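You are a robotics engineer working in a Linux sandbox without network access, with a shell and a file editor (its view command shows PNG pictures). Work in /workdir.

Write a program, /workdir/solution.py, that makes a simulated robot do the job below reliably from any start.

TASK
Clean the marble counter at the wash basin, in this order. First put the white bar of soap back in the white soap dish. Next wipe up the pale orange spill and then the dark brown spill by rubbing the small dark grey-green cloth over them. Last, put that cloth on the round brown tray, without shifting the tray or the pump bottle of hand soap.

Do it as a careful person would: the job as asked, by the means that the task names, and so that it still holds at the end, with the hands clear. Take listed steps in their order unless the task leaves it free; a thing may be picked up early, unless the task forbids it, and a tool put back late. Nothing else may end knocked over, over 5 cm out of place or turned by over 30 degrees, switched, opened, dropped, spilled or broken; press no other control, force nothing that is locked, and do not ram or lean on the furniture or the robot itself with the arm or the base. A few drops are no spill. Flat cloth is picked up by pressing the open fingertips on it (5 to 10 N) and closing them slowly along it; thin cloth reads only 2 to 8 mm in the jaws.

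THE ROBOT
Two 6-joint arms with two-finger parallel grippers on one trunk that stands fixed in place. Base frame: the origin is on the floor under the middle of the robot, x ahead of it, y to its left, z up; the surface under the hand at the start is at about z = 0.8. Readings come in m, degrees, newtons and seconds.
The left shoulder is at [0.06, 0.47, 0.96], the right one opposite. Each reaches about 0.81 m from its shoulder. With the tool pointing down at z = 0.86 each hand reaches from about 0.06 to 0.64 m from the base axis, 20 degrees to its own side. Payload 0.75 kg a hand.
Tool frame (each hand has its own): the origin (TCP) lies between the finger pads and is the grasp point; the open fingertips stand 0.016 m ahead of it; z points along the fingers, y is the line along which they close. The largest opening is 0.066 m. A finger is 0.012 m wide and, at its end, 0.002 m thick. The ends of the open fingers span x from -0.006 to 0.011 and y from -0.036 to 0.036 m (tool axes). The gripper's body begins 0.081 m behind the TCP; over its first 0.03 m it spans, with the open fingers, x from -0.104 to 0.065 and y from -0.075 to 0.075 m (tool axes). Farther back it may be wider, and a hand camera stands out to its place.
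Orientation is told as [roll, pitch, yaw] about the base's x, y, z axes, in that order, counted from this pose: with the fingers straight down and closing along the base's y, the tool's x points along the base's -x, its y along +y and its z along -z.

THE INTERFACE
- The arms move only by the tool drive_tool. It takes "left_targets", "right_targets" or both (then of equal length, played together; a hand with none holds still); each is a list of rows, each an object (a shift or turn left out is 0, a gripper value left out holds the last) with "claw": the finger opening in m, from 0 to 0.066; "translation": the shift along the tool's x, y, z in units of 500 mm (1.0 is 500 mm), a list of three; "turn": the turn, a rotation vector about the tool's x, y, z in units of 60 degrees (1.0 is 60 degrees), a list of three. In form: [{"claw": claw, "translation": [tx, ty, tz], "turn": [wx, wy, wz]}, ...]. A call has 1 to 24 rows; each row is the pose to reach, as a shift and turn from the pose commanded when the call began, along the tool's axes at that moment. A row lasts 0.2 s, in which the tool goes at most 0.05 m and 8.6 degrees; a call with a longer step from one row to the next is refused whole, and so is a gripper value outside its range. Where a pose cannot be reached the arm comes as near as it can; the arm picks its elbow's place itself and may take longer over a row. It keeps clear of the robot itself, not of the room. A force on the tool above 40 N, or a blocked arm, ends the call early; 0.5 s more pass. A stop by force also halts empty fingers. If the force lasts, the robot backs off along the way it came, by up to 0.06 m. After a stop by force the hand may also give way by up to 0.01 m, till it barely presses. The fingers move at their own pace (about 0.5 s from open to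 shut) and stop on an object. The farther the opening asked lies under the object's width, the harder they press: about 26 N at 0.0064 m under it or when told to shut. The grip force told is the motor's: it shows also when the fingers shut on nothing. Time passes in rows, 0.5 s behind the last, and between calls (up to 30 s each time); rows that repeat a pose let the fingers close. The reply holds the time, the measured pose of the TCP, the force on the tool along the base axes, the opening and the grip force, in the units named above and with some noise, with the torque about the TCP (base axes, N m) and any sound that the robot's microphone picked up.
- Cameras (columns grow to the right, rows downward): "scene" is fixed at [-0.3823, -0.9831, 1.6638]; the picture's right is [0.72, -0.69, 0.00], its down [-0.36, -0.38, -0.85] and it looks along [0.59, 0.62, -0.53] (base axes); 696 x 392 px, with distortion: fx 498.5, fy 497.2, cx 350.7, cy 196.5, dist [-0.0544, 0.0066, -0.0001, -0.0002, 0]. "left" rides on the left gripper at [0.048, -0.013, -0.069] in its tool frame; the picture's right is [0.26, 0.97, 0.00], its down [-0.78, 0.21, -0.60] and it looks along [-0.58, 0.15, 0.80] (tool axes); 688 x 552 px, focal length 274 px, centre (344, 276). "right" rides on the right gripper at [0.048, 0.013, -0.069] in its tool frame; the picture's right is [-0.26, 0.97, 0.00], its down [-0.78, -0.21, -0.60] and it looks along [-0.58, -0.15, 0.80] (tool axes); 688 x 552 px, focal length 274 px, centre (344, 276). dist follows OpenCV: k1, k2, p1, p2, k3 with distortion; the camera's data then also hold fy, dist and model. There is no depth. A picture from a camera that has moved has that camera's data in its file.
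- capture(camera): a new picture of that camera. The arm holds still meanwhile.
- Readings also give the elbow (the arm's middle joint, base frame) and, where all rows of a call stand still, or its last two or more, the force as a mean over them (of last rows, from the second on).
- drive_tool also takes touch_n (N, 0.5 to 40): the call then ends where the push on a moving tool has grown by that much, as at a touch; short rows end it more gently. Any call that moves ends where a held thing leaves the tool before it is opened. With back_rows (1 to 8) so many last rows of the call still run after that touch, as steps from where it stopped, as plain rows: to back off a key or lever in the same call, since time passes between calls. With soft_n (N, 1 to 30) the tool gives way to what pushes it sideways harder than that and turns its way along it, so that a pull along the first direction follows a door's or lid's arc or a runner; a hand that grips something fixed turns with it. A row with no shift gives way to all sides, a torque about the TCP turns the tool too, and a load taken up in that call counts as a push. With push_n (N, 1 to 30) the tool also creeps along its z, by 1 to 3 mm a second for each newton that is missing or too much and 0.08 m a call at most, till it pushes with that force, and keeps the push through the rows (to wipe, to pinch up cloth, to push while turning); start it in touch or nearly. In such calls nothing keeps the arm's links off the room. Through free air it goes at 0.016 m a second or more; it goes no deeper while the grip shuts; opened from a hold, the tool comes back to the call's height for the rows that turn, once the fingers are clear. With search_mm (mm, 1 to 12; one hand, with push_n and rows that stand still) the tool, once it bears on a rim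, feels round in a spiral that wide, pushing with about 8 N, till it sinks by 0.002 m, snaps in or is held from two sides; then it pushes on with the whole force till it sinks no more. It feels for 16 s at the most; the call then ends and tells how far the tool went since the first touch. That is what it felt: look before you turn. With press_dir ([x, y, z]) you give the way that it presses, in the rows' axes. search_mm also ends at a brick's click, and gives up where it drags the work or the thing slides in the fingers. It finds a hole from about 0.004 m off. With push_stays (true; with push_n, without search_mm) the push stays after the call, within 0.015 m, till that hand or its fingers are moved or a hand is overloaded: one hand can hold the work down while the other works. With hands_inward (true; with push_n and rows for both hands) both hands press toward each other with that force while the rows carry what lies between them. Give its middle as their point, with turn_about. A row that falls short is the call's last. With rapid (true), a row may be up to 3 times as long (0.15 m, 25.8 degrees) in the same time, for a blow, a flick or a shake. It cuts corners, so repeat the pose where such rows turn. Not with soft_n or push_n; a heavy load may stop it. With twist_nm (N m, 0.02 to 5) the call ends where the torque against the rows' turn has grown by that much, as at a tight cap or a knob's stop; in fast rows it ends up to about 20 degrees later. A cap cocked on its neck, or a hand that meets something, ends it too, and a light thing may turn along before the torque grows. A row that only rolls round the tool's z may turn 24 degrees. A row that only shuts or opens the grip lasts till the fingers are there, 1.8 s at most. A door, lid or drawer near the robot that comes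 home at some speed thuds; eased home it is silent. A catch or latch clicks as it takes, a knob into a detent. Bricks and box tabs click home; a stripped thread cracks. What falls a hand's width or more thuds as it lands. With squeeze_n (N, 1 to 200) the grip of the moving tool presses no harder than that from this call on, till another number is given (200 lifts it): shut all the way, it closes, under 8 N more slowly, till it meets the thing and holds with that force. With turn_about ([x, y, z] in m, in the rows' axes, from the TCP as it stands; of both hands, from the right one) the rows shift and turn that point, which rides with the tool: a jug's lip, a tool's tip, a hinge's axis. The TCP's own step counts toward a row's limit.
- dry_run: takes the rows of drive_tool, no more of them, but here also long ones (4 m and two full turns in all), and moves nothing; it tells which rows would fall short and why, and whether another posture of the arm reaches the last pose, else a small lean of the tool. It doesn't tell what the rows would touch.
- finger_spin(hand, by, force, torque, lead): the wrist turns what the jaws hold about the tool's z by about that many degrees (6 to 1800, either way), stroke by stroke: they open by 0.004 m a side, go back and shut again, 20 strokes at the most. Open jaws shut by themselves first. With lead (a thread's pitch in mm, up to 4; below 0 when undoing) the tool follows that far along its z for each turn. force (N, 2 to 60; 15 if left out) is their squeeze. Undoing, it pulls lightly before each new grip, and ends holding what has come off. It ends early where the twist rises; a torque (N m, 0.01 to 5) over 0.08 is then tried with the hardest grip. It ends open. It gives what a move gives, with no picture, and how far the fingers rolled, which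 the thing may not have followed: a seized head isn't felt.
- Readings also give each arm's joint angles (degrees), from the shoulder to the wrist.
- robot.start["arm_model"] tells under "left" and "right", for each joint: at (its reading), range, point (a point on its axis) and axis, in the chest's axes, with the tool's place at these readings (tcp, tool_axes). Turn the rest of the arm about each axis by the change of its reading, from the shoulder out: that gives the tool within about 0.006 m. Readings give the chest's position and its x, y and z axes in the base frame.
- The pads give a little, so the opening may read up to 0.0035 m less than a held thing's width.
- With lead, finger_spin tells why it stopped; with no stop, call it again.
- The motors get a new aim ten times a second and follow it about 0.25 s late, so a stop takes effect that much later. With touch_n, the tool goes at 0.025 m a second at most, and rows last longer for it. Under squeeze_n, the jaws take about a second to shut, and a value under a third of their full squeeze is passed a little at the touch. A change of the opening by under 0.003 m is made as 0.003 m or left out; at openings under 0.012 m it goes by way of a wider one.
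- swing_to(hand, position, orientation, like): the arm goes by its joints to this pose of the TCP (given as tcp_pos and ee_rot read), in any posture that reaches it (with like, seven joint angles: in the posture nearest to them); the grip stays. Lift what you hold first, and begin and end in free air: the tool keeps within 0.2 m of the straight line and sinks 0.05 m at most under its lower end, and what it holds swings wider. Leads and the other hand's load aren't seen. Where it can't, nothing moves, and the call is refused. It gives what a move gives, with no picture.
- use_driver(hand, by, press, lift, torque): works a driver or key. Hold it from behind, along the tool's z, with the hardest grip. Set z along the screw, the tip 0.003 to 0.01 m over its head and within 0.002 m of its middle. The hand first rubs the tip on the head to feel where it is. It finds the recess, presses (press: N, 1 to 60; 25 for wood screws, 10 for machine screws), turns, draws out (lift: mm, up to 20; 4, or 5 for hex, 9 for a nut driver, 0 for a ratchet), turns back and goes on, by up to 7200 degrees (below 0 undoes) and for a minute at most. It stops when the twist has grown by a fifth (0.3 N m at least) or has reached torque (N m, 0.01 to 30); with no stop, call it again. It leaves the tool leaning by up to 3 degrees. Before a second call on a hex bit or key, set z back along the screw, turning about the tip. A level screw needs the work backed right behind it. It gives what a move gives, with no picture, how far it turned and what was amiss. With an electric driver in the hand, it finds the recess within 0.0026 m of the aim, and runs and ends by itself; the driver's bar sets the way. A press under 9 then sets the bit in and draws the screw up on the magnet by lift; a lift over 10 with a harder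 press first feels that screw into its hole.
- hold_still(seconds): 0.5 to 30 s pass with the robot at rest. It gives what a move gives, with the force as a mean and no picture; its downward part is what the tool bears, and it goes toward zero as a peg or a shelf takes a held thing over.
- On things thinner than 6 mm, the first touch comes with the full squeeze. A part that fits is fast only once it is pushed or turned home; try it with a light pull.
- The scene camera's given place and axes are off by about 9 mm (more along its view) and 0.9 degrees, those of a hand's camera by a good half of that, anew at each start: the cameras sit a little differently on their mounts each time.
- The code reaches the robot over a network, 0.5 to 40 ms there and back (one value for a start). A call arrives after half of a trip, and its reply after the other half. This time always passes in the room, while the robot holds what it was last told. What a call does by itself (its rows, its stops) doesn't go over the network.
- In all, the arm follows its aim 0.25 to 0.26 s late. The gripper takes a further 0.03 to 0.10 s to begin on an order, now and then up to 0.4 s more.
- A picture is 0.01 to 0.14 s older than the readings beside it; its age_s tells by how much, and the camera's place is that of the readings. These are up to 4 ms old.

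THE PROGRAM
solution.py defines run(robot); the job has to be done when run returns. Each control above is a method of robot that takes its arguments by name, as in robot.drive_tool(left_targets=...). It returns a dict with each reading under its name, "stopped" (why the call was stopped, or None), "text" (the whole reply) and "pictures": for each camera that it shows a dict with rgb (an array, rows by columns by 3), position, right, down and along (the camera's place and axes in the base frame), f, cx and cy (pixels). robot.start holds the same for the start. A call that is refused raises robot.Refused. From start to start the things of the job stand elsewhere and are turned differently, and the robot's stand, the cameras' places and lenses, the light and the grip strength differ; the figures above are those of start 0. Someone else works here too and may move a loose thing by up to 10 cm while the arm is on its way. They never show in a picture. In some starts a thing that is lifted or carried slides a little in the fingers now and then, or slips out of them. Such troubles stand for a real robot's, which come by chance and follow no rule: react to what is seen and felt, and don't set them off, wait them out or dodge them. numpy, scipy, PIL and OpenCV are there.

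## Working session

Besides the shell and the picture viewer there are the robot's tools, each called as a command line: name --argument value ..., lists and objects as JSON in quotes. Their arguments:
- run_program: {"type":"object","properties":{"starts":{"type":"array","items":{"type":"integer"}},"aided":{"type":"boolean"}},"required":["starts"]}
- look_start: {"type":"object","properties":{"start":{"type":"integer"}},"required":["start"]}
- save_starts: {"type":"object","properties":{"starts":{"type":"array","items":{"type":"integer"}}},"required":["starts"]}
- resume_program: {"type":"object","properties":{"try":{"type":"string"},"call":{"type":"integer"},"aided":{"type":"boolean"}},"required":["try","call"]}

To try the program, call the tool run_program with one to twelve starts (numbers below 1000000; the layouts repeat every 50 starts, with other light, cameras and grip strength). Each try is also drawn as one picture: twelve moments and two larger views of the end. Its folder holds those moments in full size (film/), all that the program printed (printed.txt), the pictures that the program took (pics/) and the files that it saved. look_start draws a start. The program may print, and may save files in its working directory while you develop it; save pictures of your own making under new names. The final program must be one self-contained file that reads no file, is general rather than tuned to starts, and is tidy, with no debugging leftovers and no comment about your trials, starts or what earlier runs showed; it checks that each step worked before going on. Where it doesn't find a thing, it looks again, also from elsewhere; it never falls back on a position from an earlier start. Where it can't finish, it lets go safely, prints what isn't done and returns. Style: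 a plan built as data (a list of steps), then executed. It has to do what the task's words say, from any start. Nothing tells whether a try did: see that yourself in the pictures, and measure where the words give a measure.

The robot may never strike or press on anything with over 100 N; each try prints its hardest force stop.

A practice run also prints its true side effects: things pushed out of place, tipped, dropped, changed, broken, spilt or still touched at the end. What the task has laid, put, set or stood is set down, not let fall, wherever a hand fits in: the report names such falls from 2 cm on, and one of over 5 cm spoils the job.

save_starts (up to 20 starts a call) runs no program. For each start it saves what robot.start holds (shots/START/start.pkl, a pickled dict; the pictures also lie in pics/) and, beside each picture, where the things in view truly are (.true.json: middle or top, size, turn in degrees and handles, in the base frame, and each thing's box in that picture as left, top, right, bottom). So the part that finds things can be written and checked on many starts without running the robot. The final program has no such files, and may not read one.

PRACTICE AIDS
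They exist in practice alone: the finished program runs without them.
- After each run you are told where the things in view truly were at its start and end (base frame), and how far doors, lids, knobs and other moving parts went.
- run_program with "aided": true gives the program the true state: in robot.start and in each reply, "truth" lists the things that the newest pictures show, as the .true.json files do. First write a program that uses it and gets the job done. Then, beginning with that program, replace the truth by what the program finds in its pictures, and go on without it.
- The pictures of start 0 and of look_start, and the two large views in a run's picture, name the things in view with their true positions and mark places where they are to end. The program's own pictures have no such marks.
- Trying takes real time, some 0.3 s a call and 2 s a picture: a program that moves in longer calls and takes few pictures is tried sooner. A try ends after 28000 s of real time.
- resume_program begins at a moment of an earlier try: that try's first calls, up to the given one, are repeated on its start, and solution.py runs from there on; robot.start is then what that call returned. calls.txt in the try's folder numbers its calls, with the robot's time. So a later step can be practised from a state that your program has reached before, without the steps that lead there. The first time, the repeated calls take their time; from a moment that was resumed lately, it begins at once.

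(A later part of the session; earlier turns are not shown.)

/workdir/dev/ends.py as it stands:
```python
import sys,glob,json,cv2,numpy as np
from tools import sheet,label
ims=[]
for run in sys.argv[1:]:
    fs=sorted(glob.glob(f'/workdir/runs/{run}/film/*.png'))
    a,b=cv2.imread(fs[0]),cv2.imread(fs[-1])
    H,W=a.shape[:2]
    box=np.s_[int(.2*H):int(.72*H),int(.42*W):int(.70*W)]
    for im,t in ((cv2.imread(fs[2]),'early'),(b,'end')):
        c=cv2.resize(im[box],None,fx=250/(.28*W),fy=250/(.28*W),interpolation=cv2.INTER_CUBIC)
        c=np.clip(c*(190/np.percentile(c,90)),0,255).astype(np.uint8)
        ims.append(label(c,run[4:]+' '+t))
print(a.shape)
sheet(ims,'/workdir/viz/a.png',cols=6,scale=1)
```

```bash
cd /workdir && sed -n 800,1120p dev/main.py
```

```text
    def raise_hands(self):
        for arm in (self.left, self.right):
            arm.withdraw()

    def hands_are_clear(self):
        return all(arm.pose[2] > HIGH - 0.05 and not arm.load for arm in (self.left, self.right))

    def find_spills(self):
        def both(picture):
            spills = {name: find_spill(picture, name) for name in (ORANGE, BROWN)}
            return spills if all(spills.values()) else None

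        arm = self.left
        spills = arm.search("pair of spills", both)
        middle = (spills[ORANGE].at + spills[BROWN].at) / 2
        arm.travel(arm.pose_at(at_height(middle - 0.02 * np.r_[heading(arm.bearing(middle)), 0], COUNTER + 0.17)))
        self.spills = both(arm.look()) or spills
        self.dirty = {name: spill.cells for name, spill in self.spills.items()}
        arm.retire()

    def spills_are_known(self):
        return len(self.spills) == 2

    def find_tray(self):
        """Find the tray, and from over it the pump bottle. Returns the picture that shows both."""
        arm = self.right
        tray, self.tray = self.tray or arm.search("tray", partial(find_solid, solid=TRAY)), None
        for distance, roll in ((0.12, 0), (0.04, 20), (0.16, -20)):
            arm.travel(arm.view_of(tray.at, distance) + [0, 0, 0.06, 0, 0, roll])
            picture = arm.look()
            seen, bottle = find_solid(picture, TRAY), find_bottle(picture)
            if seen and bottle and norm(seen.at[:2] - bottle.at[:2]) < 0.3:
                self.tray, self.bottle = seen, bottle
                return picture
        raise Setback("the tray with the pump bottle isn't where it was seen")

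    def tray_is_known(self):
        return self.tray is not None

    # The soap

    def yaw_for(self, thing):
        """The yaw along a thing's length that suits the wrist and keeps the hand off the bottle."""
        arm = self.right
        bearing = arm.bearing(thing.at)
        nearest = nearest_turn(thing.yaw, np.clip(arm.aim[5], bearing - 40, bearing + 40))
        for yaw in (nearest, nearest - 180 * np.sign(nearest - bearing)):
            if abs(yaw - bearing) < MOST_ROLL and room_for_hand(arm.pose_at(thing.at, yaw), self.bottle) > 0.015:
                return yaw
        raise Setback("there is no room for the hand beside the pump bottle")

    def pose_over(self, thing, back, above=0.0):
        return self.right.pose_at(thing.at + above * UP, self.yaw_for(thing), back=back)

    def locate_soap(self, picture):
        """The soap on the counter, or else on the dish."""
        soap = find_solid(picture, SOAP)
        if soap or not self.dish or norm(self.dish.at[:2] - picture.pose[:2]) > 0.2:
            return soap
        return soap_on_dish(picture, self.dish)

    def inspect_dish(self):
        """Take a close look at the dish, with the hand empty and turned as it will be over it."""
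        arm, find_dish = self.right, partial(find_solid, solid=DISH)
        arm.withdraw()
        dish, self.dish = self.dish or arm.search("soap dish", find_dish), None
        self.dish = arm.close_in("soap dish", find_dish, dish, self.pose_over, (0.17, 0.11, 0.06))

    def pick_soap(self):
        arm, grasp = self.right, partial(self.pose_over, above=HANG["soap"] - SOAP.height)
        arm.withdraw()
        self.soap = arm.search("soap", self.locate_soap, self.soap)
        self.soap = arm.close_in("soap", self.locate_soap, self.soap, grasp, (0.15, 0.08, 0.04))
        arm.move(arm.aim_for(shifted(grasp(self.soap, 0), 0.027 * UP)), step=0.01, rest=0)
        if arm.lower(grasp(self.soap, 0)) > 0.012:
            raise Setback("the fingers don't get down beside the soap")
        arm.grip(0)
        if not 0.048 < arm.width < 0.063:
            raise Setback("the fingers have missed the soap")
        arm.load = "soap"

    def sight_dish(self):
        """With the soap in the hand, make sure of the dish from the side that is nearer to the
        shoulder. Returns the soap's middle in the tool's axes."""
        arm = self.right
        for height, *sights in DISH_SIGHTS:
            yaw = self.yaw_for(self.dish)
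            places = self.dish.at[:2] + sights @ np.array([heading(yaw), heading(yaw - 90)])
            poses = [arm.pose_at(at_height(place, height), yaw) for place in places]
            poses = [pose for pose in poses if room_for_hand(pose, self.bottle) > 0.03]
            if poses:
                arm.carry(min(poses, key=lambda pose: norm(pose[:2] - arm.shoulder[:2])))
                picture = arm.look()
                middle, hull = held_soap(picture)
                picture.hide(hull)
                dish = find_solid(picture, DISH, self.dish)
                if dish:
                    if norm(dish.at - self.dish.at) > 0.015 or abs(nearest_turn(dish.yaw - self.dish.yaw, 0)) > 10:
                        self.dish = dish
                    return middle
        self.dish = None
        arm.carry(np.r_[self.soap.at[:2], CARRY, 0, 0, arm.aim[5]])
        raise Setback("the soap dish isn't where it was seen")

    def put_soap_in_dish(self):
        arm = self.right
        if not self.dish:
            self.inspect_dish()
        if not arm.load:
            self.pick_soap()
        arm.rise(CARRY)
        middle = self.sight_dish()
        pose = self.pose_over(self.dish, 0, DISH_FLOOR - DISH.height + HANG["soap"])
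        pose = shifted(pose, -axes_of(pose)[:, :2] @ middle[:2])
        arm.carry(arm.camera.reading(np.r_[pose[:2], CARRY, pose[3:]]))
        arm.move(arm.aim_for(shifted(pose, 0.035 * UP)), step=0.015, rest=0)
        arm.move(arm.aim_for(shifted(pose, 0.02 * UP)), step=0.01, rest=0)
        if arm.lower(pose, beyond=0.008) > MOST_FALL:
            raise Setback("the soap doesn't get down into the dish")
        arm.release(arm.width + 0.009)
        arm.rise(CARRY + 0.03)
        arm.release()

    def soap_is_in_dish(self):
        arm = self.right
        for distance in (0.12, 0.2):
            arm.travel(arm.aim_for(self.pose_over(self.dish, distance)))
            picture = arm.look()
            dish = find_solid(picture, DISH, self.dish)
            soap = dish and soap_on_dish(picture, dish)
            if soap and norm(soap.at[:2] - dish.at[:2]) < 0.016 and abs(nearest_turn(soap.yaw - dish.yaw, 0)) < 20:
                return True
        self.soap, self.dish = self.dish, dish or self.dish
        return False

    # The cloth and the spills

    def pinch_pose(self, arm, cloth, back):
        """A pose some way back from the cloth, leaning away from the shoulder. At the tray it leans
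        away from the bottle instead, so that the fingers close along the rim, not across it."""
        if norm(cloth.at[:2] - self.tray.at[:2]) > TRAY_RADIUS + 0.06:
            return arm.pose_at(cloth.at, lean=arm.lean_for(cloth.at, 25), back=TIP + back)
        bearing = arm.bearing(cloth.at)
        toward = nearest_turn(angle_of(self.bottle.at - cloth.at), bearing, 360)
        for yaw in (toward, toward - 180 * np.sign(toward - bearing)):
            yaw = np.clip(yaw, bearing - MOST_ROLL, bearing + MOST_ROLL)
            pose = np.r_[cloth.at, TRAY_LEAN * heading(nearest_turn(yaw, toward) - 90), yaw]
            if room_for_hand(shifted(pose, -TIP * axes_of(pose)[:, 2]), self.bottle) > 0.012:
                return shifted(pose, -(TIP + back) * axes_of(pose)[:, 2])
        raise Setback("there is no room for the hand beside the pump bottle")

    def pick_cloth(self, arm):
        pose_for = partial(self.pinch_pose, arm)
        arm.withdraw()
        self.cloth = arm.search("cloth", find_cloth, self.cloth)
        self.cloth = arm.close_in("cloth", find_cloth, self.cloth, pose_for, (0.17, 0.10))
        arm.move(arm.aim_for(shifted(pose_for(self.cloth, 0), 0.035 * UP)), step=0.02, rest=0)
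        arm.lower(pose_for(self.cloth, 0))
        if cloth_share(arm.look(), self.cloth.at) < 0.6:
            raise Setback("the cloth isn't under the fingers")
        arm.play([arm.aim] * 12, push_n=PINCH_FORCE)
        arm.play([arm.aim] * 16, np.r_[np.linspace(0.06, 0, 13), 0, 0, 0], push_n=PINCH_FORCE)
        if arm.width < 0.0015:
            raise Setback("the fingers have missed the cloth")
        arm.load = "cloth"

    def carry_cloth(self, arm, pose):
        """Take the cloth to a pose, noting where to look for it should it slip out."""
        try:
            arm.rise(CARRY)
            arm.carry(pose)
        finally:
            self.cloth = Seen(arm.pose[:3])

    def watch_spills(self):
        """Bring the right camera to where it sees both spills, and note how it sees them."""
        arm = self.right
        middle = (self.spills[ORANGE].at + self.spills[BROWN].at) / 2
        for distance in (0.28, 0.32, 0.25):
            arm.travel(arm.view_of(middle, distance))
            picture = arm.look()
            self.watched = {name: find_spill(picture, name) for name in self.spills}
            if self.spills_are_watched():
                return

    def spills_are_watched(self):
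        return all(self.watched.get(name) for name in self.spills)

    def wipe(self, name):
        """Rub the cloth to and fro over a spill, in lanes that run across the line between the two."""
        arm = self.left
        yaw = angle_of(self.spills[BROWN].at - self.spills[ORANGE].at)
        yaw = nearest_turn(yaw, arm.bearing(self.spills[name].at))
        axes = np.array([heading(yaw), heading(yaw + 90)])
        dirty = self.dirty[name] @ axes.T
        low, high = dirty.min(0), dirty.max(0)
        lanes = np.linspace(low[0], high[0], int(np.ceil((high[0] - low[0]) / LANE)) + 1)
        path = [at_height(np.array([lane, end]) @ axes, COUNTER + 0.032)
                for lane in (*lanes, *lanes[::-1]) * WIPE_ROUNDS for end in (high[1] + 0.02, low[1] - 0.02)]
        turned = arm.pose_at(max(path, key=lambda point: norm(point - arm.shoulder)), yaw)[3:]
        start = np.r_[path[0], turned]

        if not arm.load:
            self.pick_cloth(arm)
        self.carry_cloth(arm, np.r_[start[:2], CARRY, turned])
        arm.move(arm.aim_for(shifted(start, 0.02 * UP)), step=0.02, rest=0)
        arm.lower(start)
        arm.play([arm.aim] * 4, push_n=WIPE_FORCE)
        arm.move(*[np.r_[point[:2], arm.aim[2:]] for point in path[1:]], step=0.025, push_n=WIPE_FORCE)
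        self.carry_cloth(arm, np.r_[self.spills[name].at[:2] + 0.11 * axes[1], CARRY, turned])

    def is_wiped(self, name):
        others = [spill for other, spill in self.watched.items() if other != name]
        left_over = stains(self.right.look(), self.watched[name], others)
        if left_over is None:
            return False
        if len(left_over):
            self.dirty[name] = left_over + (self.spills[name].at - self.watched[name].at)[:2]
        return not len(left_over)

    # The tray

    def lay_cloth(self, arm, pose):
        self.carry_cloth(arm, arm.camera.reading(np.r_[pose[:2], CARRY, pose[3:]]))
        arm.move(arm.aim_for(shifted(pose, 0.025 * UP)), step=0.015, rest=0)
        if arm.lower(pose) > MOST_FALL:
            raise Setback("the cloth doesn't get down to its place")
        arm.release()
        arm.move(shifted(arm.aim, 0.03 * UP - 0.08 * axes_of(arm.aim)[:, 2]), step=0.02, rest=0)
        arm.retire()

    def pass_cloth(self):
        """The left hand doesn't safely reach past the pump bottle, so it leaves the cloth on the
        wiped counter for the right one."""
        arm = self.left
        if not arm.load:
            self.pick_cloth(arm)
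        self.lay_cloth(arm, arm.pose_at(self.spills[ORANGE].at + HANG["cloth"] * UP))

    def cloth_is_passed(self):
        self.cloth = find_cloth(self.right.look()) or self.right.search("cloth", find_cloth, self.cloth)
        return self.right.lean_for(self.cloth.at) < 45

    def place_on_tray(self):
        """The pose in which the right hand lays the cloth as near to the tray's middle as the bottle
        allows, leaning away from the bottle and turning its narrow side to it, and the pose from
        which it goes there."""
        toward = angle_of(self.bottle.at - self.tray.at)
        turned = np.r_[TRAY_LEAN * heading(toward - 90), nearest_turn(toward + 90, self.right.aim[5])]
        for off_middle in OFF_MIDDLE:
            place = self.tray.at[:2] - off_middle * heading(toward) + CLOTH_TRAIL * heading(turned[2])
            pose = np.r_[place, COUNTER + TRAY_FLOOR + HANG["cloth"], turned]
            if room_for_hand(pose, self.bottle) > 0.028:
                return pose, np.r_[place - 0.06 * heading(toward), CARRY, turned]
        raise Setback("there is no room for the hand beside the pump bottle")

    def put_cloth_on_tray(self):
        arm = self.right
        if not arm.load:
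            arm.withdraw()
            self.find_tray()
            self.pick_cloth(arm)
        pose, approach = self.place_on_tray()
        self.carry_cloth(arm, approach)
        self.lay_cloth(arm, pose)

    def cloth_is_on_tray(self):
        cloth = find_cloth(self.find_tray())
        if not cloth:
            return False
        self.cloth = cloth
        inside = norm(cloth.cells - self.tray.at[:2], axis=1) < TRAY_RADIUS
        return norm(cloth.at[:2] - self.tray.at[:2]) < 0.08 and inside.mean() > 0.95

    # The end

    def park(self):
        """Set down what a hand still holds, and take both hands back."""
        for arm in (self.left, self.right):
            arm.retire()


Step = namedtuple("Step", "task do check attempts")

PLAN = [
    Step("raise the hands", Job.raise_hands, Job.hands_are_clear, 2),
    Step("find the spills", Job.find_spills, Job.spills_are_known, 2),
    Step("find the tray and the pump bottle", Job.find_tray, Job.tray_is_known, 2),
    Step("put the soap in the soap dish", Job.put_soap_in_dish, Job.soap_is_in_dish, 8),
    Step("get the spills into the right camera's view", Job.watch_spills, Job.spills_are_watched, 2),
    Step("wipe up the pale orange spill", partial(Job.wipe, name=ORANGE), partial(Job.is_wiped, name=ORANGE), 6),
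    Step("wipe up the dark brown spill", partial(Job.wipe, name=BROWN), partial(Job.is_wiped, name=BROWN), 6),
    Step("pass the cloth to the right hand", Job.pass_cloth, Job.cloth_is_passed, 5),
    Step("put the cloth on the tray", Job.put_cloth_on_tray, Job.cloth_is_on_tray, 6),
]
PARK = Step("draw the hands back", Job.park, Job.hands_are_clear, 3)


def carry_out(job, step):
    """Try a step until its check passes."""
    for _ in range(step.attempts):
        try:
            step.do(job)
            if step.check(job):
                return True
            print(f"{step.task}: not achieved yet")
        except (Setback, job.robot.Refused) as trouble:
            print(f"{step.task}: {trouble}")
    return False


def run(robot):
    job = Job(robot)
    to_do = list(PLAN)
    while to_do and carry_out(job, to_do[0]):
        to_do.pop(0)
    if not carry_out(job, PARK):
        to_do.append(PARK)
    print("Not done: " + "; ".join(step.task for step in to_do) if to_do else "The job is done.")
```

```bash
cd /workdir && dev/py /workdir/dev/ends.py 016_start2{0,1,2,3,4,5,6,7,8,9} 016_start30 016_start31
```

```text
(400, 640, 3)
```

View /workdir/viz/a.png

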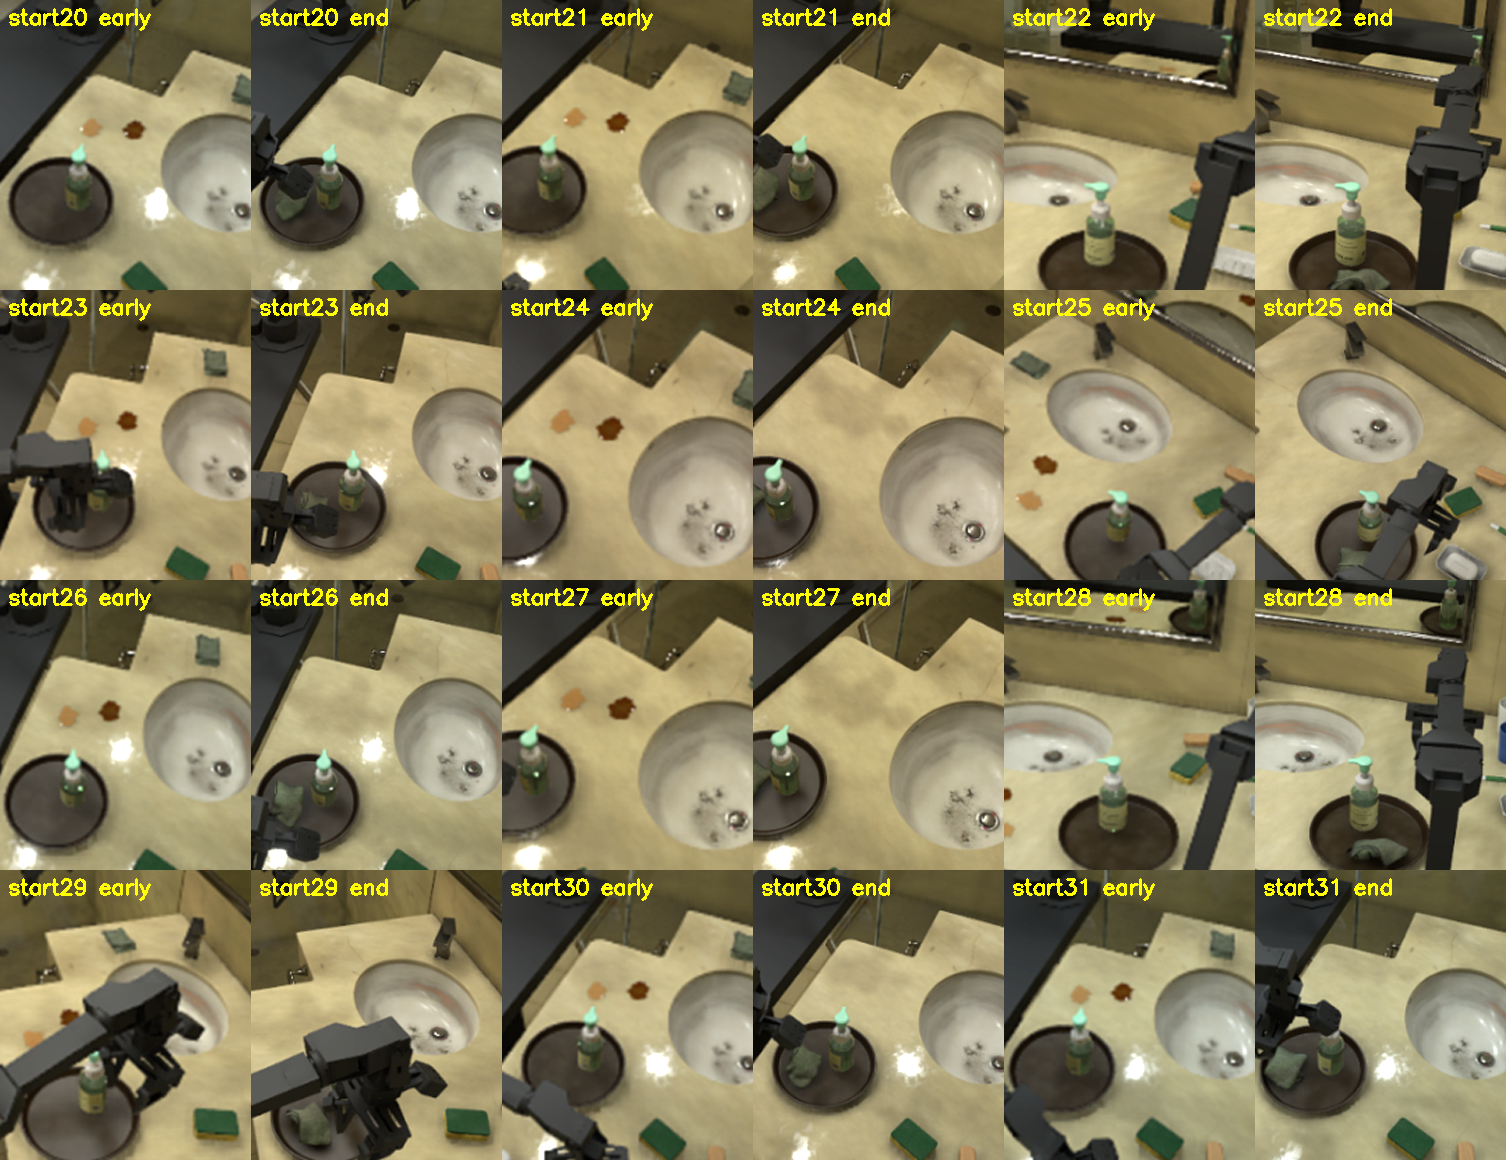

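```bash
cd /workdir && cat dev/after.py; echo ------; cat dev/spillview.py; ls runs/016_start27 runs/016_start27/film
```

```text
from replay import *
import re,sys
ims=[]
for run in sys.argv[1:]:
    out=open(f'/workdir/runs/{run}/out.txt').read().split('\n')
    n=0; marks=[]; sp={}; trays=[]
    for l in out:
        m=re.match(r'  #(\d+) (\w+)( right| left)?',l)
        if m: n=int(m[1]); cam=m[3]
        if 'find_spill' in l and cam==' right' and '[' in l:
            sp['o' if 'orange' in l else 'b']=np.array([float(x) for x in l.split('[')[1].split(']')[0].split()]); first=n
        if 'stains' in l: marks.append(n)
        if 'find_solid tray [' in l: trays.append(n)
    ids=[trays[1] if trays[1]<first else trays[0],marks[-1],trays[-1]]
    places=grid((sp['o']+sp['b'])/2,0.125,0.001)[::-1,::-1]
    a=[];b=[]
    for n,P in pictures(run,'right',ids[0],ids[-1]):
        if n in ids:
            P.camera.error=np.array([float(x) for x in [l for l in out if 'find_spill' in l][-1].split('err [')[1].split(']')[0].split()])*[1,1,1,1,1,1e-3]
            im=np.dstack([P.from_above(P.bgr[...,c],places,0.8) for c in range(3)]).astype(np.uint8)
            tint=cv2.GaussianBlur(P.from_above(P.red-P.blue+0.12*P.light,places,0.8),(0,0),1.5)
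            a.append(label(im,f'{run[4:]} {n}')); b.append(cv2.cvtColor(np.clip(128+tint*1500,0,255).astype(np.uint8),cv2.COLOR_GRAY2BGR))
    ims+=a+b
sheet(ims,'/workdir/viz/a.png',cols=6,scale=1)
------
from replay import *
import re,sys
ims=[]
for run in sys.argv[1:]:
    out=open(glob.glob(f'/workdir/runs/{run}/out.txt')[0]).read().split('\n')
    # calls after which stains / right find_cloth were logged
    n=0; marks=[]; sp={}
    for l in out:
        m=re.match(r'  #(\d+) (\w+)( right| left)?',l)
        if m: n=int(m[1]); cam=m[3]
        if 'find_spill' in l and cam==' right' and '[' in l:
            sp['o' if 'orange' in l else 'b']=np.array([float(x) for x in l.split('[')[1].split(']')[0].split()]); first=n
        if 'stains' in l: marks.append(n)
    marks=[first]+marks
    mid=(sp['o']+sp['b'])/2
    places=grid(mid,0.15,0.001)[::-1,::-1][40:260]
    L=log(run)
    row=[]
    for n,P in pictures(run,'right',first,marks[-1]):
        if n in marks:
            P.camera.error=np.array([float(x) for x in [l for l in out if 'find_spill' in l][-1].split('err [')[1].split(']')[0].split()])*[1,1,1,1,1,1e-3]
            im=np.dstack([P.from_above(P.bgr[...,c],places,0.8) for c in range(3)]).astype(np.uint8)
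            tint=P.from_above(P.red-P.blue+0.12*P.light,places,0.8)
            row.append(label(im,f'{run[4:]} {n}'))
    row=row[:1]+row[-2:]+[cv2.cvtColor(np.clip(128+tint*800,0,255).astype(np.uint8),cv2.COLOR_GRAY2BGR)]
    ims+=row
    print(run,len(marks)-1)
sheet(ims,'/workdir/viz/a.png',cols=4,scale=1)
runs/016_start27:
calls.txt
film
film.png
log.pkl
out.txt
pics
printed.txt
solution.py

runs/016_start27/film:
00_0s.png
01_18s.png
02_31s.png
03_47s.png
04_66s.png
05_80s.png
06_103s.png
07_125s.png
08_156s.png
09_187s.png
10_212s.png
11_240s.png
```

```bash
cd /workdir && dev/py /workdir/dev/after.py 016_start20 016_start22 016_start24 016_start27 016_start28 016_start29
```

```text
(no output)
```

View /workdir/viz/a.png

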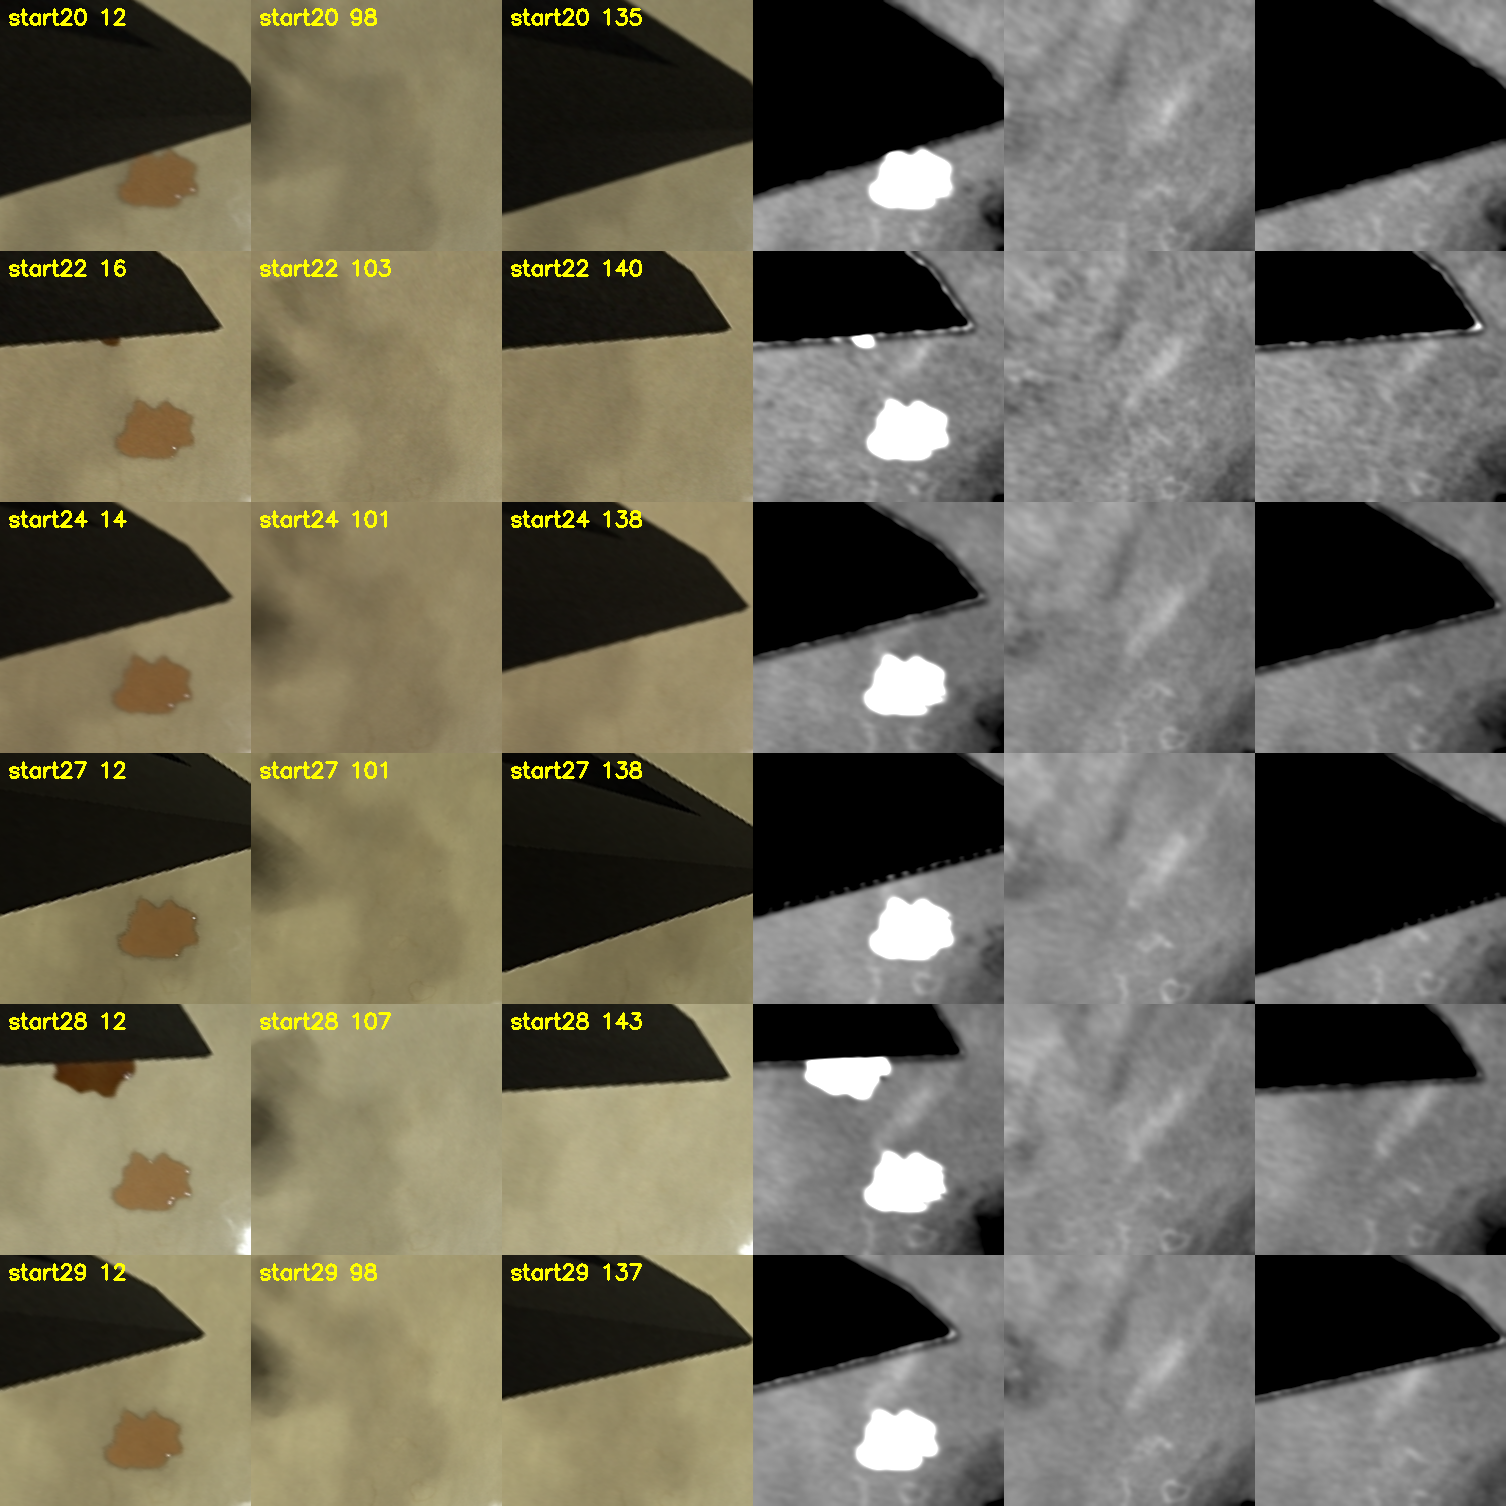

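```bash
cd /workdir && cp dev/main.py solution.py && python3 -m py_compile solution.py && python3 -m pyflakes solution.py 2>&1 | head; grep -nE "open\(|pickle|truth|import os|json" solution.py; md5sum solution.py dev/main.py
```

```text
python3.13: No module named pyflakes
b1caaedf514f96f38d0bf47756a7d4ec  solution.py
b1caaedf514f96f38d0bf47756a7d4ec  dev/main.py
```

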